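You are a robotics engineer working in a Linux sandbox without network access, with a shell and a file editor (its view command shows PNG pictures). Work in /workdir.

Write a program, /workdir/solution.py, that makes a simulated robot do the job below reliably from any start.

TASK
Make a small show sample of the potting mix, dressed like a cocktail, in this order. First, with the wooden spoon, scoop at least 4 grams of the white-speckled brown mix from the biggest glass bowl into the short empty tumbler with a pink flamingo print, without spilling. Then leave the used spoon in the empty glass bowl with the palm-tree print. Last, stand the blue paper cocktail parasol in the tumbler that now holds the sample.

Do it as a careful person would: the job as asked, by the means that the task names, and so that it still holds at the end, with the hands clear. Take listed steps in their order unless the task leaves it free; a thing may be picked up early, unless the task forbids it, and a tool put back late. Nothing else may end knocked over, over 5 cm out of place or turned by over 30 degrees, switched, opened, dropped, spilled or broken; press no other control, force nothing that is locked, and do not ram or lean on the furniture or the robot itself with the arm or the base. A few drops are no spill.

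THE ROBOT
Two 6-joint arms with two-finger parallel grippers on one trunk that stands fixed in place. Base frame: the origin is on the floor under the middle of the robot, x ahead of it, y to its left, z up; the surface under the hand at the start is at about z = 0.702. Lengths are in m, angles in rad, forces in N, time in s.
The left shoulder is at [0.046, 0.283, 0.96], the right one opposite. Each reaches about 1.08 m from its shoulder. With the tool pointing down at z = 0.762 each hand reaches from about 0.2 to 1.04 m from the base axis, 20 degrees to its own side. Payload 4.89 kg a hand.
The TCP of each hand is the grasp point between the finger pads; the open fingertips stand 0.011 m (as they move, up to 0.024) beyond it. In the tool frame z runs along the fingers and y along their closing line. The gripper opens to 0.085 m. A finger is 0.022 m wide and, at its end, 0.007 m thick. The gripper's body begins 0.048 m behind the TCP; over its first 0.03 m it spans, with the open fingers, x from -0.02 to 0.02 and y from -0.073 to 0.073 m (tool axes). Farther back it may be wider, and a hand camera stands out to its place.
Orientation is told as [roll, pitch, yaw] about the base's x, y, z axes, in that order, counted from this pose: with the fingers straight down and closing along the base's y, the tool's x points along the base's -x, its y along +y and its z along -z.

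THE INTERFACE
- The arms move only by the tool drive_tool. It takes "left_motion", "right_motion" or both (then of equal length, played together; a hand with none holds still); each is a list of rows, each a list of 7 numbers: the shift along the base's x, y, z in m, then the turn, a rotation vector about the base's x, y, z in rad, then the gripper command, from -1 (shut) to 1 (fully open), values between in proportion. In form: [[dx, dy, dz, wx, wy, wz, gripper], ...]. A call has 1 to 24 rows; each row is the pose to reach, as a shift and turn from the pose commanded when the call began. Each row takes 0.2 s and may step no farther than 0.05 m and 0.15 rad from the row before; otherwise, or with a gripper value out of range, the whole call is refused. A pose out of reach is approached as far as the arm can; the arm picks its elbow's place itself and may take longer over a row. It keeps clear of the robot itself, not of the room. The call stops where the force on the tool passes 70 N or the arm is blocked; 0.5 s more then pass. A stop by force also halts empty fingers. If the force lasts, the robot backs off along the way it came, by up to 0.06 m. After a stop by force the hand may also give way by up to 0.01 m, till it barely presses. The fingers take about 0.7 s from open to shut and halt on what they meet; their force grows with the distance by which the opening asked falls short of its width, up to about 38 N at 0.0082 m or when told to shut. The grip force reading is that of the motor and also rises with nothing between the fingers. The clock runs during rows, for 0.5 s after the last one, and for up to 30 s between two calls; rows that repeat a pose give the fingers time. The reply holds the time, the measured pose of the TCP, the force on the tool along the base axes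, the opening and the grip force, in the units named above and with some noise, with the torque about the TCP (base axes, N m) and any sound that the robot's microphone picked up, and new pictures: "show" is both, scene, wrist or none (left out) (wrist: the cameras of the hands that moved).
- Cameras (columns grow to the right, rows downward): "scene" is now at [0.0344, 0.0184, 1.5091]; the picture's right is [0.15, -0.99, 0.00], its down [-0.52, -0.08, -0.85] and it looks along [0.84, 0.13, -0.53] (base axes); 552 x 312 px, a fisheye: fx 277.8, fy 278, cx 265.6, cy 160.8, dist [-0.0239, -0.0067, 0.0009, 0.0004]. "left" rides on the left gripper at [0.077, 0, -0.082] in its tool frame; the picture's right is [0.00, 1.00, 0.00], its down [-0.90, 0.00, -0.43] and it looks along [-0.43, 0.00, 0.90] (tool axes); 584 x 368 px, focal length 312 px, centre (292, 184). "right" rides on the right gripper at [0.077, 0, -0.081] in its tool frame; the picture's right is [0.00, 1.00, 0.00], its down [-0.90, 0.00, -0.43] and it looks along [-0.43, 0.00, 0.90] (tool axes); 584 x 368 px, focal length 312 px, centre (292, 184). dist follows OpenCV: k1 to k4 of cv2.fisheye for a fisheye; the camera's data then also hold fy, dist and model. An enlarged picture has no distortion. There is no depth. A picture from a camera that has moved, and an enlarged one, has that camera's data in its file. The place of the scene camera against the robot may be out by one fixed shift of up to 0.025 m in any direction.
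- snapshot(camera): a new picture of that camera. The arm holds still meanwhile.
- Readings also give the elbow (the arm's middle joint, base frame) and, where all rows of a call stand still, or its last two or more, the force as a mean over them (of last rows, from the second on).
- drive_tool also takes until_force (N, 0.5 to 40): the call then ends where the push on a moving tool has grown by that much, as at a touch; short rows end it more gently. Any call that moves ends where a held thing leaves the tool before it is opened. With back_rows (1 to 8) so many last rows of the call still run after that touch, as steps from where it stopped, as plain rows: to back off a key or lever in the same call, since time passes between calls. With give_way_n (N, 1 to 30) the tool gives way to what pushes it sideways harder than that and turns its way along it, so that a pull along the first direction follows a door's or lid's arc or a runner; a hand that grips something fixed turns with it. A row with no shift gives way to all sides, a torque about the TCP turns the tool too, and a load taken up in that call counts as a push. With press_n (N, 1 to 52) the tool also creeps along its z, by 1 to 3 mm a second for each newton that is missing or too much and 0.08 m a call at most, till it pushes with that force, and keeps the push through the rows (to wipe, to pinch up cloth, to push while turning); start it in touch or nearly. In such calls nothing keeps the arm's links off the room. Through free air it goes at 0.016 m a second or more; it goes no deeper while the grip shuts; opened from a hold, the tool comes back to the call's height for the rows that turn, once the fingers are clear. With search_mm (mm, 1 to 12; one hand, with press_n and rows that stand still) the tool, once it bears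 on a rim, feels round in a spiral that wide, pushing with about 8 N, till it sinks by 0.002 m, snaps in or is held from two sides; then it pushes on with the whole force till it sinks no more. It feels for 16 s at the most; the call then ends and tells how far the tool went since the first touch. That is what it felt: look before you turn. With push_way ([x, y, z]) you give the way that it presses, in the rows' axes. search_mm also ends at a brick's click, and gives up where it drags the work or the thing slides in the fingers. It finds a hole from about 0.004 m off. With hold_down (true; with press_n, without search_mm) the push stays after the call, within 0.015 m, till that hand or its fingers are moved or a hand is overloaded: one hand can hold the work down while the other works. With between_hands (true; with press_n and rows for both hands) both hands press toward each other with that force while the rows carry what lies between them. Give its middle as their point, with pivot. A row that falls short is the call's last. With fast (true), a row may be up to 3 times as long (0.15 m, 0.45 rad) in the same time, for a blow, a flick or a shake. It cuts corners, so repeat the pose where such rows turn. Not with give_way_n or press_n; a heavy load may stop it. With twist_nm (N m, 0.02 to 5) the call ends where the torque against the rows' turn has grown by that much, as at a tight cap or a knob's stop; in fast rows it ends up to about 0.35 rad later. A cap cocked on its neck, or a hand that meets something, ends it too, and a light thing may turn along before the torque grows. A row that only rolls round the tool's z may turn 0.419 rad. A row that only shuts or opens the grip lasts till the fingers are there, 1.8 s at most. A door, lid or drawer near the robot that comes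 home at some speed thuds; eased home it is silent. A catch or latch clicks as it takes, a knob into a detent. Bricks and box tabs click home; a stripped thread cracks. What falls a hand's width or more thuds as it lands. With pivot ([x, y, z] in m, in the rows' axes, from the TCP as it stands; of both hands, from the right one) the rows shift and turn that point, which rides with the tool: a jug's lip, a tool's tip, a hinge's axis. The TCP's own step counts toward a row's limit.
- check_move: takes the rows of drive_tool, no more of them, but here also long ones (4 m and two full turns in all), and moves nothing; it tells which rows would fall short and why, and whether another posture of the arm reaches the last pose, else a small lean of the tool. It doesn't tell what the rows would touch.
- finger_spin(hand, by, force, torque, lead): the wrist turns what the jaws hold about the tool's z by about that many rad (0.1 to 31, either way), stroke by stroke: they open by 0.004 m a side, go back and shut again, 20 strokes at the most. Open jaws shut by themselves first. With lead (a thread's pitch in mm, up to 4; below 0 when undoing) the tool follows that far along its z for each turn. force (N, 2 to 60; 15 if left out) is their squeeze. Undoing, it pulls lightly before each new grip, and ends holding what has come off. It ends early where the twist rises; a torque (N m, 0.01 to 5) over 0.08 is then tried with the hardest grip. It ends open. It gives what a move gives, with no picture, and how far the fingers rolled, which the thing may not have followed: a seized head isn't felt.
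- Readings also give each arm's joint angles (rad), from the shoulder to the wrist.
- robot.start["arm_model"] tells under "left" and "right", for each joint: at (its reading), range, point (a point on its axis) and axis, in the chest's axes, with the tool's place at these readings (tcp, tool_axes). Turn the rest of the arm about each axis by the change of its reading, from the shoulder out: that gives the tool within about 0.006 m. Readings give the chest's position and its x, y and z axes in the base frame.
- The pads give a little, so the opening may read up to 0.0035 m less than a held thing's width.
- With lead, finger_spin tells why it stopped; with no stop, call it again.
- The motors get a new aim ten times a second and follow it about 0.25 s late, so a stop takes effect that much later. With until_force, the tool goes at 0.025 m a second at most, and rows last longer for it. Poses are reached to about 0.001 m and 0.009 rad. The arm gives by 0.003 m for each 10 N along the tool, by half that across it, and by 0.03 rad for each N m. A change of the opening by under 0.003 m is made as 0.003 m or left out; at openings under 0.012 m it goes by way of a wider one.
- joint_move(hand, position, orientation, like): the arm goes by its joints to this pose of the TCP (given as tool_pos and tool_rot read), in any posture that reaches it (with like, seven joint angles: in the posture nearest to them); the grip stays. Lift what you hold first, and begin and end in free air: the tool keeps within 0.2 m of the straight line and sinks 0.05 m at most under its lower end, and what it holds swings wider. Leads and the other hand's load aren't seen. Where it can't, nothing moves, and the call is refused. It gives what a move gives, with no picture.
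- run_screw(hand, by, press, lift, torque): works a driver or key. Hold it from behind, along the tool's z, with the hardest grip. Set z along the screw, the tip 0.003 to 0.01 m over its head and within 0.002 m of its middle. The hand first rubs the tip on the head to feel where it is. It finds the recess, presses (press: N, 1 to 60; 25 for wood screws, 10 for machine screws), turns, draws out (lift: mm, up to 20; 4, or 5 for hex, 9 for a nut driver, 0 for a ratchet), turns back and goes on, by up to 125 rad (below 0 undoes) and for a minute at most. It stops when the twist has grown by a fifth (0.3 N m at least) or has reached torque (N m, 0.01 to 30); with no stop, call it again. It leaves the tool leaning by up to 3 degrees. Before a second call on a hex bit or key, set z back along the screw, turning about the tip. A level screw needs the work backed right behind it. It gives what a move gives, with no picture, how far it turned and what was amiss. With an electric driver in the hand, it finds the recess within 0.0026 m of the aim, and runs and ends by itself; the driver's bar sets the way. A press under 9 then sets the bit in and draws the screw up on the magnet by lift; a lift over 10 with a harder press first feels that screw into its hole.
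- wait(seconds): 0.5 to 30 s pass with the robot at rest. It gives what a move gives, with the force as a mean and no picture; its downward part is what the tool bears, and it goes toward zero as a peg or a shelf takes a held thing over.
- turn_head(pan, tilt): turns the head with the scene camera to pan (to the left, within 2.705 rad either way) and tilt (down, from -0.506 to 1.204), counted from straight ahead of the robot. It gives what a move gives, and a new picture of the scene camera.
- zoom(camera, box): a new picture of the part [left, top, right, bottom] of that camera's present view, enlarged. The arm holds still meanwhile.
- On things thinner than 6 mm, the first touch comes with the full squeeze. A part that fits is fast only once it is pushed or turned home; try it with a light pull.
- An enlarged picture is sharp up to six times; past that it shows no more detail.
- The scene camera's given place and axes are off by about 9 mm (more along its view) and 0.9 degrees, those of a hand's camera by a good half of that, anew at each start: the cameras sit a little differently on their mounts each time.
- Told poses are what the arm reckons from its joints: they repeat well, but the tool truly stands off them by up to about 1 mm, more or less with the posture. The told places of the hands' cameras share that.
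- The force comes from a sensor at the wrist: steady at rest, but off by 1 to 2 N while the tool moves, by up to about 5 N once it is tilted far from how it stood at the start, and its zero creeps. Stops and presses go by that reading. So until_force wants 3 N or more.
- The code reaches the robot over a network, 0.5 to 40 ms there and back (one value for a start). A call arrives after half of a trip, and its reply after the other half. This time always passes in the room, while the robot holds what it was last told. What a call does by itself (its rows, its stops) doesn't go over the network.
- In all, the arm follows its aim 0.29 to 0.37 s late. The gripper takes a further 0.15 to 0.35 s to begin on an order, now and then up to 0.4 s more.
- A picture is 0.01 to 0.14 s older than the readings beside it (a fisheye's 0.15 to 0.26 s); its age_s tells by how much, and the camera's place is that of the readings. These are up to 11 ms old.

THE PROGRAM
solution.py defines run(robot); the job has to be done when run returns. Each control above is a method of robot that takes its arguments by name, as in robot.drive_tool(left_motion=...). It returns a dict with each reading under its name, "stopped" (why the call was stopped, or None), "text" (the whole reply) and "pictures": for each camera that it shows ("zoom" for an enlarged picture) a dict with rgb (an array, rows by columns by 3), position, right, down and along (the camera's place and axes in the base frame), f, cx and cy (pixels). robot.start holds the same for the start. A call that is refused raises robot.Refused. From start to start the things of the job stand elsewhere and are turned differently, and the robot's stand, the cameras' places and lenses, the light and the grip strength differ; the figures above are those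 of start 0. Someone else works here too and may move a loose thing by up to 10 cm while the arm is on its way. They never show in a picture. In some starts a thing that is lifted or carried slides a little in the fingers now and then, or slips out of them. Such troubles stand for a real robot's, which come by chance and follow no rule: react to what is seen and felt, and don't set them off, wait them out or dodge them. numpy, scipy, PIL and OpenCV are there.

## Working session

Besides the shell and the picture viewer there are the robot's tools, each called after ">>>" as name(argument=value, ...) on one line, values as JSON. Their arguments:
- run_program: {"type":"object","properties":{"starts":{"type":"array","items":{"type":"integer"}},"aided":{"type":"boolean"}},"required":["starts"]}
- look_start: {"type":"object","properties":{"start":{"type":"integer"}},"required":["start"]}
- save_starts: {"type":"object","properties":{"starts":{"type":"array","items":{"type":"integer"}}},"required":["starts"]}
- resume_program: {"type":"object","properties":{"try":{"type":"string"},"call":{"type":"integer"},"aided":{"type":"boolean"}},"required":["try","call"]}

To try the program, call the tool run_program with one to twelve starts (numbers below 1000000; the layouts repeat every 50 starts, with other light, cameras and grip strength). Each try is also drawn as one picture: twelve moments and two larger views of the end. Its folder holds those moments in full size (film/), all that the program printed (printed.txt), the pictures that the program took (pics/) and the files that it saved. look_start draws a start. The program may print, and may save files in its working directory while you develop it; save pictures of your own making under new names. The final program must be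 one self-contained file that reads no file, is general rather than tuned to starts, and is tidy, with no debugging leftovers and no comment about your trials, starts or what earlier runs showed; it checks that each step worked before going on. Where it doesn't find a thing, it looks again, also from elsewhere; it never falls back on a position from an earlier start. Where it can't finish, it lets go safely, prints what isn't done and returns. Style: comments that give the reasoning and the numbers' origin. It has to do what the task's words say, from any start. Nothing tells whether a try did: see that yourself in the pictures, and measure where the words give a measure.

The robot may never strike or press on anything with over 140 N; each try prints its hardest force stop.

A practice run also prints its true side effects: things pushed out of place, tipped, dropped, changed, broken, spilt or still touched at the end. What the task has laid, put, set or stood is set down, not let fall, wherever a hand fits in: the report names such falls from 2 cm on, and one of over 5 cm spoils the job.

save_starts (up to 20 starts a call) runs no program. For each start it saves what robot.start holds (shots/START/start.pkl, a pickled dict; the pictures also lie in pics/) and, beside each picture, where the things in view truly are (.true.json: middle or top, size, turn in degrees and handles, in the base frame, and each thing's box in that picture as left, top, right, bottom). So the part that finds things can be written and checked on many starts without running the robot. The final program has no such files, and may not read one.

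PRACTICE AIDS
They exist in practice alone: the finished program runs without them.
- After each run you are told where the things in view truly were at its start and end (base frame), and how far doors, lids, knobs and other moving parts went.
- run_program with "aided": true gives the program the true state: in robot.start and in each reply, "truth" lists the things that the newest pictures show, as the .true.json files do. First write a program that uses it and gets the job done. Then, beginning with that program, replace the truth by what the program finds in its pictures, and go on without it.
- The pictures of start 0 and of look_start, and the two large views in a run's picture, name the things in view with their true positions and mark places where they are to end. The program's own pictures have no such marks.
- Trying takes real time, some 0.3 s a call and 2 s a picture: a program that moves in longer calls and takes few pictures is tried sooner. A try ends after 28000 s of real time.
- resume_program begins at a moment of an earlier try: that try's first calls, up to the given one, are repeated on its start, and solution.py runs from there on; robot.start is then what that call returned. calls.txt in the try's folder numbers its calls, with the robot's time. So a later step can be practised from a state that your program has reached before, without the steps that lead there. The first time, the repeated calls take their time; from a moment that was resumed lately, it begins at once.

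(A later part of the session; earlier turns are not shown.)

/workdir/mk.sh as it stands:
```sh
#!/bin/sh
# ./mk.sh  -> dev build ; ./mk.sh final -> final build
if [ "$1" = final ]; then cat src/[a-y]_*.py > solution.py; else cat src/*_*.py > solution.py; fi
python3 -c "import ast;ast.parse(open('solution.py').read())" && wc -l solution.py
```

```bash
cd /workdir; cat src/a_head.py src/d_robot.py
```

```text
"""Scoop a sample of potting mix into the flamingo tumbler, leave the spoon in
the empty palm-tree bowl, and stand the paper parasol in the tumbler.

The right hand works the spoon and the left hand the parasol. Things are found
by fitting their outlines to pictures. A hand camera measures them first; the
head camera is then matched to those measurements and watches the work, since
things may be moved meanwhile and held things may slide or slip.

Lengths are in m and angles in rad. Sizes of things were measured in
pictures; sizes of the gripper come from the robot's description.
"""
import itertools
from collections import namedtuple
from contextlib import suppress
from functools import cached_property

import cv2
import numpy as np
from scipy.interpolate import PchipInterpolator
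from scipy.optimize import least_squares
from scipy.spatial.transform import Rotation

deg = np.radians
UP = np.array([0.0, 0.0, 1.0])
TABLE = 0.702

# Glassware: the radius of the rim's middle line, the rim's height, and the
# radius of the floor, which lies 0.009 above the table in all of them.
Glass = namedtuple("Glass", "name radius rim floor")
BIG = Glass("big bowl", 0.1120, TABLE + 0.113, 0.060)
EMPTY = Glass("empty bowl", 0.0835, TABLE + 0.081, 0.048)
SMALL = Glass("small bowl", 0.0705, TABLE + 0.073, 0.040)
TUMBLER = Glass("tumbler", 0.0350, TABLE + 0.085, 0.033)
FLOOR = TABLE + 0.009
MIX = TABLE + 0.063           # the surface of the mix in the big bowl
GRAIN = 0.011                 # a grain's diameter

SPOON_LENGTH = 0.299
SPOON_HEAD = (0.0425, 0.024)  # half axes of its oval head
NECK = 0.13                   # from the tip, enough to take in head and neck
HANDLE = 0.006                # half the handle's thickness

CANOPY = 0.0314               # radius of the parasol's paper
KNOB = 0.004                  # thickness of the knob on top of it
APEX = 0.0113                 # the paper's peak, above the plane of its edge
STICK_TIP = 0.082             # below that plane
MIDDLE = 0.032                # likewise; no part is over 0.05 from this point

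# A hand's axes: z runs up the fingers, y along their closing line, and x away
# from the camera. At zero angles they are the base's axes.
OPEN = 0.085
AJAR = 0.028                  # enough to pass over the spoon's handle
FINGERTIP = 0.024             # beyond the TCP, when nearly shut
CAMERA_AT = np.array([-0.077, 0.0, 0.082])  # give or take 0.01
CAMERA_AXES = np.array([(0, 1, 0), (0.902, 0, 0.432), (0.432, 0, -0.902)]).T


class GiveUp(Exception):
    """The job can't go on safely."""


class OutOfReach(GiveUp):
    """A move was not begun, since the arm couldn't finish it."""


class Slipped(Exception):
    """The held thing has left the fingers."""


# ---------------------------------------------------------------- geometry

# A pose is (x, y, z, heading, pitch, roll); a positive pitch dips its x axis.

def pose_of(place=(0, 0, 0), heading=0.0, pitch=0.0, roll=0.0):
    return np.array([*place, heading, pitch, roll], float)


def turn_of(pose):
    return Rotation.from_euler("ZYX", pose[..., 3:])


def axes_of(pose):
    return turn_of(pose).as_matrix()


def compose(pose, step):
    """The pose that step, given in the axes of pose, leads to."""
    angles = (turn_of(pose) * turn_of(step)).as_euler("ZYX")
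    return np.concatenate([pose[..., :3] + turn_of(pose).apply(step[..., :3]), angles], -1)


def inverse(pose):
    back = turn_of(pose).inv()
    return np.concatenate([-back.apply(pose[..., :3]), back.as_euler("ZYX")], -1)


def raised(pose, by):
    return pose + pose_of(by * UP)


def unit(v):
    v = np.asarray(v, float)
    return v / np.linalg.norm(v, axis=-1, keepdims=True)


def level(heading):
    """The horizontal unit vector with this heading."""
    return np.array([np.cos(heading), np.sin(heading), 0.0])


def at(place, height):
    return np.array([place[0], place[1], height])


def apart(a, b):
    """Distance on the table's plan."""
    return float(np.hypot(a[0] - b[0], a[1] - b[1]))


def circle(radius, count=72):
    """Points and tangents of a level circle about the origin."""
    angles = np.arange(count) * 2 * np.pi / count
    c, s = np.cos(angles), np.sin(angles)
    return radius * np.stack([c, s, 0 * c], -1), np.stack([-s, c, 0 * c], -1)


def square(half, cell):
    """A grid of points on a level square about the origin."""
    x, y = np.meshgrid(*[np.arange(-half, half + cell / 2, cell)] * 2)
    return np.dstack([x, y, 0 * x])


def disc(radius):
    points = square(radius, radius / 50)
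    return points[np.linalg.norm(points, axis=-1) < radius]


def climb(score, start, steps, halvings=3):
    """Pattern search for the best score; score takes many guesses at once."""
    best, steps = np.array(start, float), np.array(steps, float)
    moves = np.array(list(itertools.product(*[(0, -1, 1) if s else (0,) for s in steps])))
    for _ in range(halvings + 1):
        for _ in range(8):
            scores = score(best + moves * steps)
            pick = int(np.argmax(scores))
            best = best + moves[pick] * steps
            if pick == 0:
                break
        steps = steps / 2
    return best, float(scores[pick])


# ---------------------------------------------------------------- the robot

def gripper_shell():
    """Points on the gripper and on its camera's underside, in the hand's axes,
    with the fingers open just enough for the spoon's handle."""
    heights = np.arange(0, 0.141, 0.005)
    bends = (0, 0.030, 0.046, 0.086, 0.100, 0.110)  # above the fingertips
    across = np.interp(heights, bends, (0.021, 0.023, 0.047, 0.067, 0.067, 0.038))
    along = np.interp(heights, bends, (0.011, 0.011, 0.015, 0.020, 0.020, 0.038))
    layers = [square(1, 0.2) * (x, y, 0) + (z - FINGERTIP) * UP for x, y, z in zip(along, across, heights)]
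    layers.append(square(0.02, 0.004) + CAMERA_AT - 0.012 * UP)
    return np.reshape(layers, (-1, 3))


GRIPPER = gripper_shell()


def gripper_at(hand):
    return hand[:3] + turn_of(hand).apply(GRIPPER)


def clearance(points, glassware):
    """The least distance of the points from any (glass, middle); below zero,
    they meet it. Nothing gets under a bowl's flare from above, so its outside
    counts as upright, while its inside narrows by 0.3 of the depth."""
    gaps = []
    for glass, middle in glassware:
        out = np.linalg.norm(points[:, :2] - middle[:2], axis=1) - glass.radius
        above = points[:, 2] - glass.rim
        beside = np.maximum(out, 0.3 * np.minimum(above, 0) - out) - 0.002
        gaps.append(np.where((beside > 0) & (above > 0), np.hypot(beside, above), np.maximum(beside, above)))
    return np.min(gaps)


def crowding(points, glassware, views):
    """A cost for bringing these points among the things on the table; endless if
    they meet a glass. Other things are no taller than the glassware, and a place
    is surely free of them where a camera sees bare wood, or the parasol, behind it."""
    room = clearance(points, glassware)
    free = np.max([view.has(colour, points) for view in views for colour in ("wood", "blue")], 0)
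    doubt = np.mean((points[:, 2] < BIG.rim) * (1 - free))
    return 7 * doubt + 100 * max(0, 0.012 - room) if room > 0.002 else np.inf


def enlarged(robot, camera, lens, offset, reach):
    """An enlarged picture of the square at offset from the lens's centre."""
    size = np.array(lens["rgb"].shape[1::-1])
    reach = min(reach, size.min() / 2)
    middle = np.clip(offset + (lens["cx"], lens["cy"]), reach, size - reach)
    box = [int(edge) for edge in (*(middle - reach), *(middle + reach))]
    return robot.zoom(camera=camera, box=box)["pictures"]["zoom"]


class Head:
    """The scene camera. It takes in the whole table without turning, so one
    correction holds for all its pictures."""

    def __init__(self, robot):
        self.robot = robot
        self.lens = robot.turn_head(pan=0.0, tilt=0.85)["pictures"]["scene"]
        self.error = (np.eye(3), np.zeros(3))

    def picture(self, point, half):
        sight = point - self.lens["position"]
        x, y, z = (sight @ self.lens[k] for k in ("right", "down", "along"))
        # In a fisheye, the distance from the centre goes with the angle.
        offset = self.lens["f"] * np.arctan2(np.hypot(x, y), z) * unit([x, y + 1e-9])
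        return enlarged(self.robot, "scene", self.lens, offset, self.lens["f"] * half / np.linalg.norm(sight))

    def look(self, point, half):
        return View(self.picture(point, half), *self.error)

    def match(self, places):
        """Correct the camera by rims whose places are known. The rims fit better
        as the correction improves, so it is repeated. Gives whether all agree."""
        pictures = [self.picture(place, glass.radius + 0.08) for glass, place in places.items()]
        eye = np.array(self.lens["position"])
        for _ in range(3):
            turn, shift = self.error
            seen = np.array([find_rims(View(picture, turn, shift), glass, place, 0.06)[0][0]
                             for picture, (glass, place) in zip(pictures, places.items())])
            uncorrected = (seen - eye - shift) @ turn + eye
            self.error, agreed = head_error(eye, uncorrected, np.array([*places.values()]))
        return agreed


class Arm:
    """One arm with its gripper and camera. Moves are given as poses of the thing
    that it holds, or of the hand while that is empty."""

    def __init__(self, robot, side):
        self.robot, self.side = robot, side
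        self.lens = robot.start["pictures"][side]
        self.mount = pose_of()
        self.outward = 1 if side == "left" else -1
        self.shoulder = np.array([0.046, 0.283 * self.outward, 0.96])
        # Beside the work and out of the head camera's way.
        self.rest = pose_of((0.40, 0.45 * self.outward, 1.12))
        self.width = OPEN
        self.release()
        self.note(robot.start)

    def release(self):
        self.hold = pose_of()  # the hand's pose in the held thing's axes
        self.taken_at = None   # that thing's pose when it was taken
        self.cruise = 0.97     # the least height for travel; it clears the plant by the bowls

    @property
    def place(self):
        return compose(self.pose, inverse(self.hold))

    def wrist_joints(self, hand):
        """The two joints behind a hand, as in the arm's model: one 0.242 up the fingers,
        and the forearm's end 0.1 from it, across them in the arm's upright plane."""
        up = axes_of(hand)[:, 2]
        wrist = hand[:3] + 0.242 * up
        return wrist, wrist + 0.1 * unit(np.cross(up, np.cross(UP, wrist - self.shoulder)))

    def note(self, reply):
        self.pose = np.r_[reply[self.side + "_tool_pos"], reply[self.side + "_tool_rot"][::-1]]
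        self.gap = reply[self.side + "_opening"]

    def rows(self, poses):
        turns = (turn_of(poses) * turn_of(self.pose).inv()).as_rotvec()
        grip = np.full((len(poses), 1), 2 * self.width / OPEN - 1)
        return {self.side + "_motion": np.hstack([poses[:, :3] - self.pose[:3], turns, grip]).tolist()}

    def drive(self, poses, **options):
        """One call. Gives False if it ended at a touch that was asked for."""
        reply = self.robot.drive_tool(**self.rows(poses), **options)
        self.note(reply)
        stopped = reply["stopped"] or ""
        # Shut on nothing, the opening reads under 0.001; on paper, 0.0015.
        if self.taken_at is not None and ("left the tool" in stopped or self.gap < 0.001):
            self.release()
            raise Slipped
        if "as much as was asked" in stopped:
            return False
        if stopped or np.linalg.norm(self.pose[:3] - poses[-1, :3]) > 0.015:
            raise GiveUp(f"the {self.side} arm stopped short ({stopped or 'out of reach'})")
        return True

    def curve(self, waypoints):
        """The hand's smooth way through waypoints, as a function on 0 to 1."""
        knots = np.array([self.place, *waypoints])
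        # The wrist can't turn through the heading that points back at its shoulder.
        ahead = -0.3 * self.outward
        knots[:, 3] = (knots[:, 3] - ahead + np.pi) % (2 * np.pi) + ahead - np.pi
        marks = np.cumsum(np.r_[0, 0.3 + np.maximum(row_sizes(knots), row_sizes(compose(knots, self.hold)))])
        way = PchipInterpolator(marks / marks[-1], knots)
        return lambda shares: compose(way(shares), self.hold)

    def reaches(self, *waypoints):
        poses = self.curve(waypoints)(np.linspace(0, 1, 25)[1:])
        return "every row is in reach" in self.robot.check_move(**self.rows(poses))["text"]

    def move(self, *waypoints, pace=0.9, touch=None):
        """Move at no more than pace times the top speed. Each call starts and ends
        gently. With touch, stop at so many N, and give False if that happened."""
        if not self.reaches(*waypoints):
            raise OutOfReach(f"a place is out of the {self.side} arm's reach")
        way = self.curve(waypoints)
        for count in itertools.count(2):
            calls = -(-count // 24)
            eased = (1 - np.cos(np.linspace(0, np.pi, -(-count // calls) + 1)[1:])) / 2
            poses = way((np.arange(calls)[:, None] + eased).ravel() / calls)
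            if row_sizes(np.vstack([self.pose, poses])).max() <= pace:
                break
        options = {"until_force": touch} if touch else {}
        return all(self.drive(part, **options) for part in np.split(poses, calls))

    def route(self, target, height=None):
        """Waypoints up, across and down. Up there, the lower pitch keeps the wrist
        nearer, which spares reach; where that cramps the arm, it goes level instead.
        A move with no climb spares reach by going half way before it turns."""
        height = height or self.cruise
        ends = [p for p in (self.place, target) if p[2] < height - 0.01 and apart(self.place, target) > 0.03]
        way = [*(pose_of(at(p, height), p[3], min(p[4], target[4]), p[5]) for p in ends), target]
        if self.reaches(*way):
            return way
        half_way = pose_of(at((self.place + target) / 2, self.place[2]), *self.place[3:])
        return [*([pose_of(at(p, height), p[3]) for p in ends] or [half_way]), target]

    def travel(self, target, pace=0.9, touch=None):
        """As move, along a route. A touch is only felt for on the way down."""
        way = self.route(target)
        if touch and len(way) > 1:
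            self.move(*way[:-1], pace=pace)
            way = way[-1:]
        return self.move(*way, pace=pace, touch=touch)

    def fingers(self, width):
        self.release()
        self.width = width
        self.drive(np.tile(self.pose, (4, 1)))

    def take(self, hold, least, most):
        """Shut on a thing. Gives whether the opening lies in this range; if not, it opens again."""
        width = self.width
        self.fingers(0)
        if not least < self.gap < most:
            self.fingers(width)
            return False
        self.hold = hold
        self.taken_at = self.place
        return True

    def put(self, place):
        """Set the held thing down from above, let go of it and rise, by less if the arm
        is at full stretch. So OutOfReach always means that the thing is still held."""
        self.move(place, touch=3)
        place = self.place
        self.fingers(AJAR)
        for by in (0.1, 0.08, 0.06, 0.04):
            with suppress(OutOfReach):
                self.move(raised(self.pose, by))
                break
        return place

    def put_back(self):
        """Return the held thing, if possible high enough for it to hang loose on the way."""
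        above = raised(self.taken_at, 0.1)
        high = self.route(above, height=1.07)
        self.move(*(high if self.reaches(*high) else self.route(above)), pace=0.6)
        self.put(self.taken_at)

    def park(self):
        if apart(self.pose, self.rest) > 0.01:
            self.travel(self.rest)

    def look(self, point=None, half=None):
        """The camera's whole view, or an enlarged one around a point."""
        axes = axes_of(self.pose) @ CAMERA_AXES
        if point is None:
            picture = self.robot.snapshot(camera=self.side)["pictures"][self.side]
        else:
            local = (point - self.pose[:3] - axes_of(self.pose) @ CAMERA_AT) @ axes
            scale = self.lens["f"] / local[2]
            picture = enlarged(self.robot, self.side, self.lens, scale * local[:2], scale * half)
        return View(picture, axes @ axes_of(self.mount) @ axes.T, axes @ self.mount[:3])

    def face(self, point):
        """Bring the camera to look at a point, from a height that keeps the fingers
        over the plants: down on near things, and at a slant on far ones. Gives
        False, and stays, if that is out of reach."""
        slant = np.clip(1.3 * (point[0] - 0.4), 0, 0.8)
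        distance = max(0.3, (1.08 - point[2]) / np.cos(slant))
        # The camera looks 0.45 rad off the fingers; 0.4 keeps the point clear of them.
        camera = compose(pose_of(point, pitch=-slant), pose_of(distance * UP, pitch=0.4))
        hand = compose(camera, pose_of(-CAMERA_AT))
        if not self.reaches(*self.route(hand)):
            return False
        self.width = OPEN
        self.travel(hand)
        return True

    def step(self, shift):
        """Shift the hand for a second view, if that is in reach."""
        aside = self.pose + pose_of(shift)
        return self.reaches(aside) and self.move(aside)

    def calibrate(self):
        """Picture the open fingers against three parts of the table."""
        pictures = []
        for y, pitch in ((0.30, 0.6), (0.38, 0.8), (0.45, 0.5)):
            self.move(pose_of((0.36, y * self.outward, 1.08), pitch=pitch))
            pictures.append(self.robot.snapshot(camera=self.side)["pictures"][self.side])
        self.mount = mount_error(pictures, (pictures[-1]["position"] - self.pose[:3]) @ axes_of(self.pose))
        self.park()


def row_sizes(poses):
    """The steps between poses, as shares of a row's limits (0.05 m, 0.15 rad)."""
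    return np.maximum(np.linalg.norm(np.diff(poses[:, :3], axis=0), axis=1) / 0.05,
                      (turn_of(poses[1:]) * turn_of(poses[:-1]).inv()).magnitude() / 0.15)
```

```bash
cd /workdir; sed -n 1,340p src/e_job.py
```

```text
# ---------------------------------------------------------------- the job

# A fit's quality is the share of the outline that shows. Clutter and wood grain
# reach about 0.25; things in plain view give 0.45 and more.
LIKELY, SURE = 0.25, 0.36

# A grain weighs a third of a gram or more, so 12 make the 4 g. The count of
# them errs low by about a fifth, which is the margin.
ENOUGH = 12

# The working hold has the handle right across the pads and just clear of the
# hand camera. The fingers then fit inside the big bowl. The last one has them
# outside it; it gives the mix more leverage, but reaches 0.1 farther.
WORKING_HOLDS = [spoon_hold(back, deg(lean), 0.008)
                 for back, lean in ((0.14, 36), (0.135, 36), (0.13, 36), (0.22, 44))]
# The parasol's holds come in ranks, the surest first. Its knob is under 0.005 long,
# so the fingers have to come right up to the paper: from the top while it stands.
STANDING_HOLDS = [[parasol_hold(APEX - 0.0005, 0)]]
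# A fallen one is taken across the knob, with the fingers' edge (0.011 from their middle)
# just clear of the paper. Failing that it is taken by the stick: deeply, or less so where
# a glass or the table is close. All these leans keep the fingers off the paper's slope.
FALLEN_HOLDS = [[parasol_hold(APEX + 0.001, deg(lean), depth, -0.011 * np.sign(lean)) for lean, depth in rank]
                for rank in ([(78, 0.008)], [(-78, 0.008), (62, 0.006)])]
FALLEN_HOLDS += [[parasol_hold(up - STICK_TIP, deg(lean), depth)
                  for lean in (*range(-115, -69, 15), *range(55, 131, 15)) if abs(lean) > 90 or up < 0.04]
                 for up, depth in ((0.035, 0.012), (0.047, 0.007), (0.025, 0.007),
                                   (0.06, 0.007), (0.012, 0.005))]
# Hemmed in by tall things, it may offer only its paper's edge or, upside down, the end of
# its stick. These holds come late in the ranks, since they only serve to move it away.
FALLEN_HOLDS.insert(5, [paper_hold(deg(lean), side) for lean in (75, 92, 110) for side in (1, -1)])
FALLEN_HOLDS.append([parasol_hold(0.006 - STICK_TIP, deg(lean), 0.006) for lean in (-155, 155, 178)])

# Ways of the spoon's tip, as (ahead of the glass's middle, height, pitch in
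# degrees, and perhaps roll).
# The scoop dives in steeply, pushes on with the handle just over the rim, and
# levels out as it rises. Rocking it then sheds what would fall off on the way.
OVER_MIX = [(0.04, BIG.rim + 0.07, 5), (0.01, MIX + 0.06, 32)]
SCOOP = [(-0.003, MIX + 0.030, 40), (-0.003, MIX + 0.010, 40), (0.024, MIX - 0.022, 38),
         (0.048, MIX - 0.029, 32), (0.066, MIX - 0.020, 25), (0.072, MIX + 0.005, 17),
         (0.062, MIX + 0.035, 7), (0.050, MIX + 0.065, 0)]
SHED = [(0.05, MIX + 0.065, 3, 15), (0.05, MIX + 0.065, 3, -15), (0.05, MIX + 0.065, 0), (0.03, MIX + 0.10, -3)]
# The load lies from 0.04 behind the tip to 0.01 beyond it. The pour starts with
# that over the opening, and dips the tip in as it tilts, so nothing can roll
# off outside. The grains cling up to about 60 degrees.
OVER_TUMBLER = [(r, TUMBLER.rim + z, p) for r, z, p in ((-0.02, 0.07, -3), (0.015, 0.03, 1))]
POUR = [(r, TUMBLER.rim + z, p) for r, z, p in (
    (0.015, 0.019, 6), (0.015, 0.0, 20), (0.014, -0.010, 30), (0.012, -0.018, 40), (0.009, -0.024, 50),
    (0.005, -0.028, 60), (0.001, -0.030, 70), (-0.004, -0.032, 82))]
OUT_OF_TUMBLER = [(r, TUMBLER.rim + z, p) for r, z, p in ((-0.006, 0.02, 80), (0.02, 0.07, 20))]
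# The pour heaps the mix up toward 120 degrees; these sides of the floor stay bare.
BARE_SIDES = deg([-150, 30, -60])
# In a bowl it is let go with the head and the handle a few mm over their rests.
RESTS = {BIG: (0.055, MIX - 0.003, 20), EMPTY: (0.050, FLOOR + 0.002, 32)}


def tries(count, trouble):
    """Count off attempts, and give up when none is left."""
    yield from range(count)
    raise GiveUp(trouble)


class Job:
    def __init__(self, robot):
        self.left, self.right = Arm(robot, "left"), Arm(robot, "right")
        self.head = Head(robot)
        self.places = {}     # the middle of each glass's rim, as last seen
        self.spoon = None    # its pose when it last rested
        self.bad_grips = []  # places of the gripper that gave no hold

    # ------------------------------------------------------------ finding

    def overviews(self):
        """Views of the table with their middles: from the head, and for as long
        as the caller goes on asking, from the hands."""
        for spots in ([(0.45, -0.05), (0.80, -0.02)], [(0.55, -0.35), (0.55, 0.30)]):
            self.left.park()
            self.right.park()
            yield from [(self.head.look(at(spot, 0.75), 0.3), spot) for spot in spots]
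        for spot in itertools.product((0.35, 0.6, 0.85), (-0.3, -0.05, 0.2)):
            arm = self.left if spot[1] > 0 else self.right
            if arm.face(at(spot, 0.75)):
                view = arm.look()
                arm.park()
                yield view, spot

    def find_glassware(self):
        """Pick the three glasses out, and measure each from close by."""
        places = {}
        for view, spot in self.overviews():
            for glass in (TUMBLER, EMPTY, BIG):
                for place, quality in [] if glass in places else find_rims(view, glass, spot, 0.3):
                    if quality > LIKELY and is_described(view, glass, place) and self.right.face(place):
                        place, quality = find_rims(self.right.look(), glass, place, 0.12)[0]
                        if quality > SURE:
                            places[glass] = place
                            break
            if len(places) == 3:
                return places
        raise GiveUp("not found: " + ", ".join(g.name for g in (TUMBLER, EMPTY, BIG) if g not in places))

    def survey(self):
        self.left.calibrate()
        self.right.calibrate()
        # The cameras only disagree if something was moved between their looks.
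        for _ in tries(3, "the cameras don't agree on where the glassware is"):
            self.places = self.find_glassware()
            self.right.park()
            if self.head.match(self.places):
                return

    def track(self, glass, view):
        """Update a glass's place. Gives how far it has moved; None if unseen."""
        old = self.places[glass]
        new, quality = fit_rim(view, glass, old)
        if quality > LIKELY and apart(new, old) < 0.004:
            return 0.0
        new, quality = find_rims(view, glass, old, 0.12)[0]
        # An arm's round cap can pass for a rim. But through a glass's opening,
        # a quarter or more of what shows is table or mix.
        opening = new + disc(glass.radius)
        if quality < SURE or np.mean(view.has("wood", opening) + view.has("brown", opening)) < 0.2:
            return None
        self.places[glass] = new
        return apart(new, old)

    def track_near(self, point, view):
        """Update the places of the glasses by a point. Gives whether any has moved by more
        than 0.008, which is how far the head and a hand can differ on a far one."""
        return any([(self.track(glass, view) or 0) > 0.008 for glass, place in self.places.items()
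                    if apart(place, point) < glass.radius + 0.2])

    def glass_stands(self, glass, arm, view=None):
        """Whether a glass is seen where it was, by the head or else by a hand."""
        moved = self.track(glass, view or self.head.look(self.places[glass], glass.radius + 0.13))
        if moved is None:
            moved = self.track(glass, arm.look())
        return moved is not None and moved < 0.004

    def glassware_near(self, place, view):
        """The task's glasses and any small bowls, as (glass, middle)."""
        small = [(SMALL, middle) for middle, quality in find_rims(view, SMALL, place, 0.25) if quality > SURE]
        return [*self.places.items(), *small]

    def bowl_with(self, pose):
        """The bowl that a spoon at this pose leans in, if any."""
        head = spoon_point(pose, SPOON_HEAD[0])
        return next((glass for glass in (BIG, EMPTY) if apart(head, self.places[glass]) < glass.radius - 0.02
                     and head[2] < glass.rim and pose[4] > deg(8)), None)

    def spoon_guesses(self):
        """Rough poses of the spoon: where it was left, then wherever it shows."""
        if self.spoon is not None:
            # On the bare glass of the empty bowl, it may have rolled onto its side.
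            for roll in (0, 90, 60, -60) if self.bowl_with(self.spoon) is EMPTY else (0,):
                yield self.spoon + pose_of(roll=deg(roll))
        for view, spot in self.overviews():
            fits = find_spoons(view, spot, 0.3, FLAT)[:2]
            for glass, postures in POSTURES.items():
                for posture in postures if view.shows(self.places[glass]) else []:
                    fits += find_spoons(view, self.places[glass], glass.radius, posture)[:1]
            yield from (pose for pose, quality in sorted(fits, key=lambda fit: -fit[1]) if quality > LIKELY)

    def find_spoon(self):
        """Measure the resting spoon from two sides. Gives those views."""
        def credit(fit):
            """In the empty bowl it is wood on wood with no shadow beside it, and
            shows faintly. So a fit right where it was left needs less proof."""
            stayed = self.spoon is not None and apart(spoon_point(fit[0]), spoon_point(self.spoon)) < 0.02
            return fit[1] + 0.08 * stayed

        for guess in self.spoon_guesses():
            if not self.right.face(spoon_point(guess)):
                continue
            views = [self.right.look()]
            nearby = find_spoons(views[0], guess, 0.15, posture_of(guess))
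            fit = max(fit_spoon(views, guess), *nearby, key=credit)
            # A step across the handle shows how high each part of it is.
            across = level(fit[0][3] + np.pi / 2)
            if credit(fit) > LIKELY and self.right.step(-0.1 * across * np.sign(across @ (1, 1, 0))):
                views.append(self.right.look())
                fit = measure_spoon(views, fit[0])
                # Clutter seldom fits in both views, so a little less will do.
                if credit(fit) > SURE - 0.05:
                    self.spoon = fit[0]
                    self.track_near(spoon_point(self.spoon), views[0])
                    return views
        raise GiveUp("the spoon is nowhere to be seen")

    # ------------------------------------------------------------ the spoon

    def setbacks(self, points):
        """How often a gripper at these points, or within 0.04 of them, has come to nothing."""
        return sum(max(0, 1 - np.linalg.norm(points.mean(0) - bad) / 0.04) for bad in self.bad_grips)

    def close_in(self, arm, stages, all_still, pace=0.9, touch=None):
        """Go through stages with a look at each. If something has been moved meanwhile,
        or is felt on the way, back out to the first of them and give False."""
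        way_back = []
        for stage in stages:
            go = arm.move if way_back else arm.travel
            if not (go(stage, pace=pace, touch=touch) and all_still()):
                if way_back:
                    arm.move(*way_back, pace=pace)
                return False
            way_back.insert(0, stage)
        return True

    def spoon_lies_still(self):
        """Whether the resting spoon and the glassware by it are where they were. The
        gripper may hide them, so only what is plainly seen elsewhere has moved."""
        view = self.head.look(spoon_point(self.spoon), 0.28)
        if self.track_near(self.right.pose, view):
            return False

        def shift(pose):
            return apart(spoon_point(pose, SPOON_HEAD[0]), spoon_point(self.spoon, SPOON_HEAD[0]))

        pose, quality = fit_spoon([view], self.spoon)
        if quality < LIKELY or shift(pose) > 0.012:
            pose, quality = find_spoons(view, self.spoon, 0.15, posture_of(self.spoon))[0]
        return quality < SURE or shift(pose) < 0.012

    def way_out(self, glassware):
        """The shift that draws the lying spoon from under a bowl's flare; lifted
        straight up, it would shove the bowl."""
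        shift = np.zeros(3)
        for glass, middle in [] if self.bowl_with(self.spoon) else glassware:
            nearest = min(spoon_rim(self.spoon) - middle, key=lambda offset: np.hypot(*offset[:2]))
            under = glass.radius + 0.003 - np.hypot(*nearest[:2])
            if 0 < under < glass.radius - glass.floor and nearest[2] < -0.04:
                shift += under * unit(at(nearest, 0))
        return shift

    def carrying_holds(self, glassware, views):
        """Holds on the resting spoon that leave the gripper room, the best first.
        Behind 0.21 the fingers stay outside a bowl that the spoon is laid in."""
        rated, way_out = [], self.way_out(glassware)
        for back, lean in itertools.product(np.arange(0.10, 0.261, 0.01), deg(np.arange(-20, 31, 10))):
            # As deep a hold as the table allows.
            sunk = TABLE - gripper_at(compose(self.spoon, spoon_hold(back, lean, 0.010)))[:, 2].min()
            hold = spoon_hold(back, lean, 0.010 + max(0, sunk) / np.cos(self.spoon[4] - lean))
            points = gripper_at(compose(self.spoon, hold))
            # Leaning fingers get only a corner on a lying handle, and that holds it
            # badly far from its balance point at 0.12.
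            weakness = abs(lean) * (0.5 + 10 * abs(back - 0.12) * (sunk > 0))
            blocked = 50 * max(0, 0.002 - clearance(points + way_out, glassware))
            cost = (crowding(points, glassware, views) + blocked + weakness + self.setbacks(points)
                    + 3 * abs(back - 0.22) + 0.4 * (back < 0.205))
            if cost < np.inf:
                rated.append((cost, hold))
        rated.sort(key=lambda pair: pair[0])
        return [hold for cost, hold in rated if cost < rated[0][0] + 0.7]

    def working_holds(self):
        """Working holds that the spoon allows as it rests."""
        return [hold for hold in WORKING_HOLDS if self.bowl_with(self.spoon) is BIG
                and clearance(gripper_at(compose(self.spoon, hold)), self.places.items()) > 0.003]

    def first_in_reach(self, holds, *poses):
        """The first hold in which the arm reaches over the spoon and, with 0.015 to
        spare, brings it to these poses."""
        poses = [raised(self.spoon, 0.14), *(pose + pose_of(0.015 * level(pose[3])) for pose in poses)]
        return next((h for h in holds if all(self.right.reaches(compose(p, h)) for p in poses)), None)

    def grip_spoon(self, hold):
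        """Gives whether the spoon is in the hand."""
        arm = self.right
        grip = compose(self.spoon, hold)
        arm.width = AJAR
        # Down among the glassware by short steps, so that the hand can still draw
        # back from a glass that is on the move.
        stages = [raised(grip, up) for up in np.linspace(0.14, 0.03, 5)]
        if not self.close_in(arm, stages, self.spoon_lies_still):
            return False
        # Over the table the fingertips feel for it, then rise by what they gain
        # in length as they shut.
        on_table = gripper_at(grip)[:, 2].min() < TABLE + 0.003
        if not arm.move(raised(grip, -0.005 * on_table), touch=4):
            arm.move(raised(arm.pose, 0.002))
        if arm.pose[2] > grip[2] + 0.007:
            self.bad_grips.append(gripper_at(grip).mean(0))
        elif self.spoon_lies_still() and arm.take(hold, 2 * HANDLE - 0.004, 2 * HANDLE + 0.003):
            return True
        arm.move(raised(grip, 0.14))
        return False

    def carry_spoon(self, views, glass):
        """Take the resting spoon to a bowl. If the hold doesn't suit both ends of
        the way, the spoon is only moved to where there is room for another."""
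        arm, glassware = self.right, self.glassware_near(spoon_point(self.spoon), views[0])
        holds = self.carrying_holds(glassware, views)
        ahead, _, pitch = RESTS[glass]
        through = self.first_in_reach(holds, *self.tip_way(glass, [(ahead, glass.rim + 0.012, pitch)]))
        hold = self.first_in_reach(holds) if through is None else through
        if hold is None or not self.grip_spoon(hold):
            return
        if self.bowl_with(self.spoon) is None:
            arm.move(arm.place + pose_of(self.way_out(glassware) + 0.003 * UP), touch=4)
            arm.move(raised(arm.place, 0.2), pace=0.7)
            self.check_hold(self.head.look(spoon_point(arm.place), 0.22))
            if hold[4] - arm.hold[4] > deg(20):
                # It has swung far down, so the hold is too weak. The table swings it back.
                self.bad_grips.append(gripper_at(compose(self.spoon, hold)).mean(0))
                arm.hold = hold
                return arm.put_back()
        if through is not None:
            with suppress(OutOfReach):
                return self.lay_spoon(glass)

        def cost(pose):
            hands = [gripper_at(compose(pose, h)) for h in (hold, spoon_hold(0.22, 0, 0.02))]
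            return crowding(np.vstack([spoon_rim(pose), *hands]), glassware, views)

        flat = pose_of(at(self.spoon, TABLE + HANDLE), self.spoon[3])
        aside = min((flat + pose_of(shift) for shift in square(0.08, 0.02).reshape(-1, 3)), key=cost)
        # From the height of the pots and tumblers, it feels its way down.
        arm.travel(raised(aside, 0.1), pace=0.7)
        self.spoon = arm.put(aside)

    def check_hold(self, view):
        """Allow for how the spoon now sits in the hand. Partly hidden by the gripper,
        it gives a quality of 0.16 or more, while a chance fit is mostly under 0.1."""
        hold, quality = fit_hold(view, self.right.pose, self.right.hold)
        if quality > 0.12:
            self.right.hold = hold

    def glass_and_hold(self, glass):
        """Look at a glass and the held spoon. Gives whether the glass stands where it did."""
        view = self.head.look((self.places[glass] + self.right.pose[:3]) / 2, 0.22)
        # Once the spoon dips, the gripper hides its head.
        if self.right.place[4] < deg(10):
            self.check_hold(view)
        return self.glass_stands(glass, self.right, view)

    def tip_way(self, glass, way, swing=0.0):
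        """Spoon poses along a way, in an upright plane through a glass's middle,
        or swung aside from that about the near rim."""
        x, y, _ = self.places[glass] - self.right.shoulder
        # The far bowls are best reached along the line from the shoulder. By the
        # near tumbler the arm clears its trunk with the spoon pointing left and back.
```

```bash
cd /workdir; sed -n 340,660p src/e_job.py
```

```text
        # near tumbler the arm clears its trunk with the spoon pointing left and back.
        heading = deg(120) if glass is TUMBLER else np.arctan2(y, x) + deg(5)
        near = self.places[glass] - glass.radius * level(heading)
        heading += swing
        return [pose_of(at(near, z) + (glass.radius + ahead) * level(heading), heading, *deg(angles))
                for ahead, z, *angles in way]

    def bring_spoon(self, glass, way, pace, swing=0.0):
        """Bring the held spoon to a glass by stages, following it if it is moved."""
        for _ in tries(6, f"the {glass.name} doesn't stay in sight and in place"):
            stages = self.tip_way(glass, way, swing)
            if self.close_in(self.right, stages, lambda: self.glass_and_hold(glass), pace):
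                return

    def lay_spoon(self, glass):
        """Set the held spoon down with its head in a bowl and its handle on the rim."""
        arm = self.right
        ahead, height, pitch = RESTS[glass]
        way = [(ahead - 0.01, glass.rim + 0.07, 5), (ahead, glass.rim + 0.012, pitch)]
        self.bring_spoon(glass, way, pace=0.7)
        # Fingers that would meet the rim keep the handle higher.
        rests = self.tip_way(glass, [(ahead, height, pitch + more) for more in range(0, 20, 2)])
        free = (r for r in rests if clearance(gripper_at(compose(r, arm.hold)), self.places.items()) > 0.003)
        self.spoon = arm.put(next(free, rests[-1]))

    def take_spoon_to_work(self):
        """Only fingertips can take a spoon off the table, and in them it would
        pivot. So it is first laid in the big bowl, where its handle stands free."""
        for _ in tries(8, "no hold on the spoon"):
            views = self.find_spoon()
            hold = self.first_in_reach(self.working_holds(), *self.tip_way(BIG, SCOOP[:3]))
            if hold is None:
                self.carry_spoon(views, BIG)
            elif self.grip_spoon(hold):
                return

    def scoop(self, swing):
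        self.bring_spoon(BIG, OVER_MIX, 0.6, swing)
        self.right.move(*self.tip_way(BIG, SCOOP, swing), pace=0.3, touch=10)
        self.right.move(*self.tip_way(BIG, SHED, swing), pace=0.6)

    def pour(self):
        self.bring_spoon(TUMBLER, OVER_TUMBLER, pace=0.9)
        self.right.move(*self.tip_way(TUMBLER, POUR), pace=0.35)
        self.right.move(*self.tip_way(TUMBLER, OUT_OF_TUMBLER), pace=0.7)

    def grains_in_tumbler(self):
        for _ in tries(3, "the tumbler is out of sight"):
            if self.left.face(self.places[TUMBLER]) and self.glass_stands(TUMBLER, self.left):
                view = self.left.look(self.places[TUMBLER], 0.05)
                self.places[TUMBLER], _ = fit_rim(view, TUMBLER, self.places[TUMBLER])
                self.left.park()
                return count_grains(view, self.places[TUMBLER])

    def fill_tumbler(self):
        for count in tries(10, "too little mix has reached the tumbler"):
            try:
                self.take_spoon_to_work()
                # If the bowl is moved out of this hold's reach, the next round takes another.
                with suppress(OutOfReach):
                    # A scoop leaves a furrow, so further ones go to either side of it.
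                    self.scoop(swing=deg((0, 12, -12)[count % 3]))
                    self.pour()
                self.lay_spoon(BIG)
            except Slipped:
                self.spoon = None
                self.right.park()
            if self.grains_in_tumbler() >= ENOUGH:
                return

    def leave_spoon(self):
        for _ in tries(8, "the spoon doesn't come to rest in the empty bowl"):
            views = self.find_spoon()
            if self.bowl_with(self.spoon) is EMPTY:
                self.right.park()
                return
            try:
                self.carry_spoon(views, EMPTY)
            except Slipped:
                self.spoon = None

    # ------------------------------------------------------------ the parasol

    def measure_parasol(self, place):
        """Its pose from two close views, or None if it isn't there. Where the paper
        shows edge-on or shaded, the fit fails, and further sides are tried."""
        arm = self.left
        if not arm.face(place):
            return None
        views = [arm.look(place, 0.12)]
        place = guess_canopy(views[0])
        for shift in [] if place is None else [(-0.03, -0.12, 0), (0, 0.24, 0), (0.1, -0.12, 0)]:
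            if arm.step(shift):
                view = arm.look(place, 0.065)
                fits = [measure_canopy([other, view], place) for other in views]
                pose, miss = min(fits, key=lambda fit: fit[1])
                if miss < 0.001:
                    # No part of it can lie below the table.
                    lowest = turn_of(pose).apply([*PAPER, -STICK_TIP * UP])[:, 2].min()
                    return raised(pose, max(0, TABLE - pose[2] - lowest))
                views.append(view)
        return None

    def find_parasol(self, *last_seen):
        for place in itertools.chain(last_seen, (guess_canopy(view) for view, _ in self.overviews())):
            pose = None if place is None else self.measure_parasol(place)
            if pose is not None:
                return pose
        raise GiveUp("the parasol is nowhere to be seen")

    def easiest(self, poses, ranks, view=None, upright=UP):
        """Of these poses of the parasol and ranks of holds, turned any way about its stick,
        the best pair in reach: with the hand near upright, ahead and on its own side, and its
        way in clear of the things in the view, if any. Gives None twice if there is none."""
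        arm = self.left
        glassware = view and self.glassware_near(poses[0], view)

        def cost(pose, hold):
            hand = compose(pose, hold)
            points = gripper_at(hand)
            wrist, forearm = arm.wrist_joints(hand)
            # The forearm, 0.06 in radius, has to pass over the tumblers. The wrist's
            # turn ends near the headings that point back at its shoulder.
            if (points[:, 2].min() < TABLE + 0.001 or forearm[2] < TUMBLER.rim + 0.06
                    or not deg(-150) < hand[3] < deg(120)):
                return np.inf
            way_in = [points + back * axes_of(hand)[:, 2] for back in (0, 0.06, 0.12) if view]
            strain = np.linalg.norm(axes_of(hand)[:, 2] - upright) + 0.1 * abs(hand[3]) + apart(wrist, arm.rest)
            # The spoon's handle juts out of its bowl, and to the cameras it looks like bare table.
            by_spoon = sum(30 * max(0, 0.03 - spoon_gap(p, self.spoon)) for p in way_in)
            room = sum(crowding(p, glassware, [view]) for p in way_in)
            return 2 * (strain + self.setbacks(points)) + by_spoon + room

        def in_reach(pose, hold):
            """Both from above and along the fingers."""
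            hand = compose(pose, hold)
            return all(arm.reaches(*arm.route(near), hand)
                       for near in (carrying(hand, hold), compose(hand, pose_of(0.11 * UP))))

        turned = [(rank, compose(pose_of(heading=turn), hold))
                  for rank, holds in enumerate(ranks) for hold in holds for turn in deg(range(0, 360, 5))]
        rated = sorted(((cost(pose, hold) + 0.5 * rank, pose, hold) for pose in poses for rank, hold in turned),
                       key=lambda entry: entry[0])
        return next((pair for total, *pair in rated[:120] if total < np.inf and in_reach(*pair)), (None, None))

    def take_parasol(self, pose, slack):
        """Gives the hand's hold on it, or None if it wasn't caught. On the knob, the
        fingers have to come within slack of the paper's peak."""
        arm, views = self.left, []
        stands = tilt_of(pose) < deg(45)
        if stands:
            _, hold = self.easiest([pose], STANDING_HOLDS)
        else:
            # The line of sight to it is clear of tall things, so the hand had best lean that way.
            view = arm.look()
            _, hold = self.easiest([pose], FALLEN_HOLDS, view, unit(UP + unit(view.eye - pose[:3])))
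        if hold is None:
            return None

        def still():
            """The looks on the way in also measure it anew, and better. But a fallen
            one may show edge-on, or be hidden by the fingers."""
            nonlocal pose
            view = arm.look(pose[:3], 0.055)
            seen, miss = fit_canopy([view], [pose])
            if miss > 0.001:
                return not stands
            if np.linalg.norm(seen[:3] - pose[:3]) > (0.006 if views else 0.015):
                return False
            views.append(view)
            pose, _ = fit_canopy(views, [seen])
            return True

        def short_of_grip(by):
            return compose(compose(pose, hold), pose_of(by * UP))

        def shallow():
            seen, miss = fit_canopy([arm.look(pose[:3], 0.055)], [pose])
            meant = compose(arm.pose, inverse(hold))
            return miss < 0.001 and on_knob(hold) and compose(inverse(seen), meant)[2] > slack

        arm.width, flat = 0.02, flattened(hold)
        with suppress(OutOfReach):
            # A fallen one may lie by tall things, so the hand feels its way down to it.
            if self.close_in(arm, map(short_of_grip, (0.11, 0.06, 0.02)), still, touch=None if stands else 4):
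                arm.move(short_of_grip(0), touch=3)
                if not arm.take(pose_of(), KNOB / 2 if flat is None else 0.001, 2 * KNOB) or shallow():
                    arm.fingers(0.02)
                    arm.move(short_of_grip(0.11))
        if arm.taken_at is None:
            self.bad_grips += [] if stands else [gripper_at(short_of_grip(0)).mean(0)]
            return None
        if stands:
            way = [compose(p, hold) for p in drawing_out(pose)]
        elif apart(pose, self.places[TUMBLER]) < TUMBLER.radius:
            # Head first in the tumbler, its ribs wedge and bring the glass along. That takes
            # some seconds to slide off, and so is given the time before it can fall far.
            for _ in np.arange(pose[2], TUMBLER.rim, 0.003):
                arm.move(raised(arm.pose, 0.003))
                arm.robot.wait(seconds=4)
            way = [raised(arm.pose, 0.05)]
        else:
            way = [short_of_grip(0.05)]
        hold = hold if flat is None else flat
        arm.move(*way, carrying(way[-1], hold), pace=0.6)
        arm.cruise = TABLE
        return hold

    def present_hold(self, hold):
        """The hold as the hand's camera now shows it. Only the short knob lets the parasol swing."""
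        if not on_knob(hold):
            return hold
        arm = self.left
        seen, quality = fit_knob_hold(arm.look(compose(arm.pose, inverse(hold))[:3], 0.055), arm.pose, hold)
        # However it has swung, the fingers leave 0.15 or more of the paper's edge in view.
        return seen if quality > 0.08 else hold

    def lay_parasol(self, hold):
        """Lay it on bare table, where it can be taken by a better hold: on its side, or
        failing that upside down. About 0.42 ahead, the hand has room to lean either way."""
        arm, hold = self.left, self.present_hold(hold)
        middle = at((0.42, self.places[TUMBLER][1] + 0.2), TABLE)
        view = self.head.look(middle, 0.2)

        def cost(spot):
            return crowding(spot + disc(0.08), self.places.items(), [view]) + apart(spot, middle)

        spots = sorted(middle + square(0.06, 0.03).reshape(-1, 3), key=cost)[:8]
        # At these heights and tilts its ribs touch the table, and its tip or its knob nearly does.
        for (height, tilt), spot in itertools.product(((0.032, 75), (0.018, 148)), spots):
            poses = [pose_of(spot + height * UP, heading, deg(tilt)) for heading in deg(range(90, 271, 45))]
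            pose, turned = self.easiest(poses, [[hold]], view)
            if pose is not None:
                arm.travel(carrying(compose(pose, turned), turned))
                arm.put(compose(pose, turned))
                return pose
        raise GiveUp("no room to lay the parasol down")

    def set_parasol(self, hold, side):
        """Gives where it was set, or None if the hold doesn't allow that. So little mix
        can't hold it up, and let go in the middle it would swing far over. So its tip
        is set near the wall, and its stick against the rim."""
        arm = self.left

        def upright(tip_height):
            return pose_of(at(self.places[TUMBLER], tip_height + STICK_TIP))

        def leaning():
            tip = at(self.places[TUMBLER], FLOOR + 0.001) + 0.020 * level(side)
            x, y, _ = deg(7) * level(side)
            return compose(pose_of(tip, pitch=x, roll=-y), pose_of(STICK_TIP * UP))

        def still():
            """A swing of 5 degrees takes the tip 0.008 off, of the 0.013 that it has to spare."""
            swing = turn_of(self.present_hold(hold)) * turn_of(hold).inv()
            return self.glass_stands(TUMBLER, arm) and swing.magnitude() < deg(5)

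        for _ in tries(8, "the tumbler and the parasol don't stay in sight and in place"):
            view = self.head.look(self.places[TUMBLER], 0.25)
            _, hold = self.easiest([leaning()], [[self.present_hold(hold)]], view)
            if hold is None:
                return None
            stages = carrying(compose(leaning(), hold), hold), compose(upright(TUMBLER.rim + 0.012), hold)
            if self.close_in(arm, stages, still):
                break
        arm.move(compose(upright(FLOOR + 0.035), hold))
        arm.put(compose(leaning(), hold))
        return leaning()

    def in_tumbler(self, pose):
        tip = compose(pose, pose_of(-STICK_TIP * UP))
        self.glass_stands(TUMBLER, self.left)
        return apart(tip, self.places[TUMBLER]) < TUMBLER.radius + 0.005 and tip[2] < TUMBLER.rim - 0.03

    def stand_parasol(self):
        pose, stood = self.find_parasol(), 0
        for count in tries(20, "the parasol doesn't come to stand in the tumbler"):
            set_at = None
            with suppress(Slipped):
                # A look is good to 0.0005; if no hold is deep enough, less will have to do.
                hold = self.take_parasol(pose, slack=0.001 + 0.0001 * count)
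                if hold is not None:
                    set_at = self.set_parasol(hold, BARE_SIDES[stood % 3])
                    pose = self.lay_parasol(hold) if set_at is None else set_at
            pose = self.find_parasol(pose[:3])
            if self.in_tumbler(pose):
                stood += 1
                # If it only fell in, or slid along the rim into a deep lean, other sides are tried.
                if stood > 3 or (set_at is not None and tilt_of(pose) < deg(20)):
                    self.left.park()
                    return

    def let_go(self):
        """Put back whatever a hand still holds, or failing that set it straight
        down, and draw the hands clear."""
        for arm in (self.right, self.left):
            troubles = suppress(GiveUp, Slipped, arm.robot.Refused)
            with troubles:
                if arm.taken_at is not None:
                    arm.put_back()
            with troubles:
                if arm.taken_at is not None:
                    arm.put(raised(arm.place, TABLE - arm.place[2]))
            with troubles:
                arm.park()


def run(robot):
    job = Job(robot)
    steps = [("find the glassware", job.survey),
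             ("scoop the sample into the tumbler", job.fill_tumbler),
             ("leave the spoon in the empty bowl", job.leave_spoon),
             ("stand the parasol in the tumbler", job.stand_parasol)]
    for count, (_, step) in enumerate(steps):
        try:
            step()
        except (GiveUp, robot.Refused) as trouble:
            print(f"Stopped: {trouble}. Not done:", "; ".join(name for name, _ in steps[count:]))
            job.let_go()
            return
    print("Done.")
```

```bash
cd /workdir; ./mk.sh final; cp solution.py final_v5.py; awk 'length>112' solution.py | wc -l; grep -n -i "trial\|debug\|truth\|open(\|pickle\|start [0-9]\|earlier run" solution.py; python3 -m pyflakes solution.py 2>/dev/null; python3 -c "
import random
random.seed()
print(random.sample(range(1000,999999),12))"; md5sum solution.py
```

```text
1598 solution.py
0
[759225, 232163, 182381, 631534, 242838, 696378, 970524, 384672, 762670, 47123, 58319, 403929]
a6109f0cdb5123b5916aeffa8523a4f6  solution.py
```

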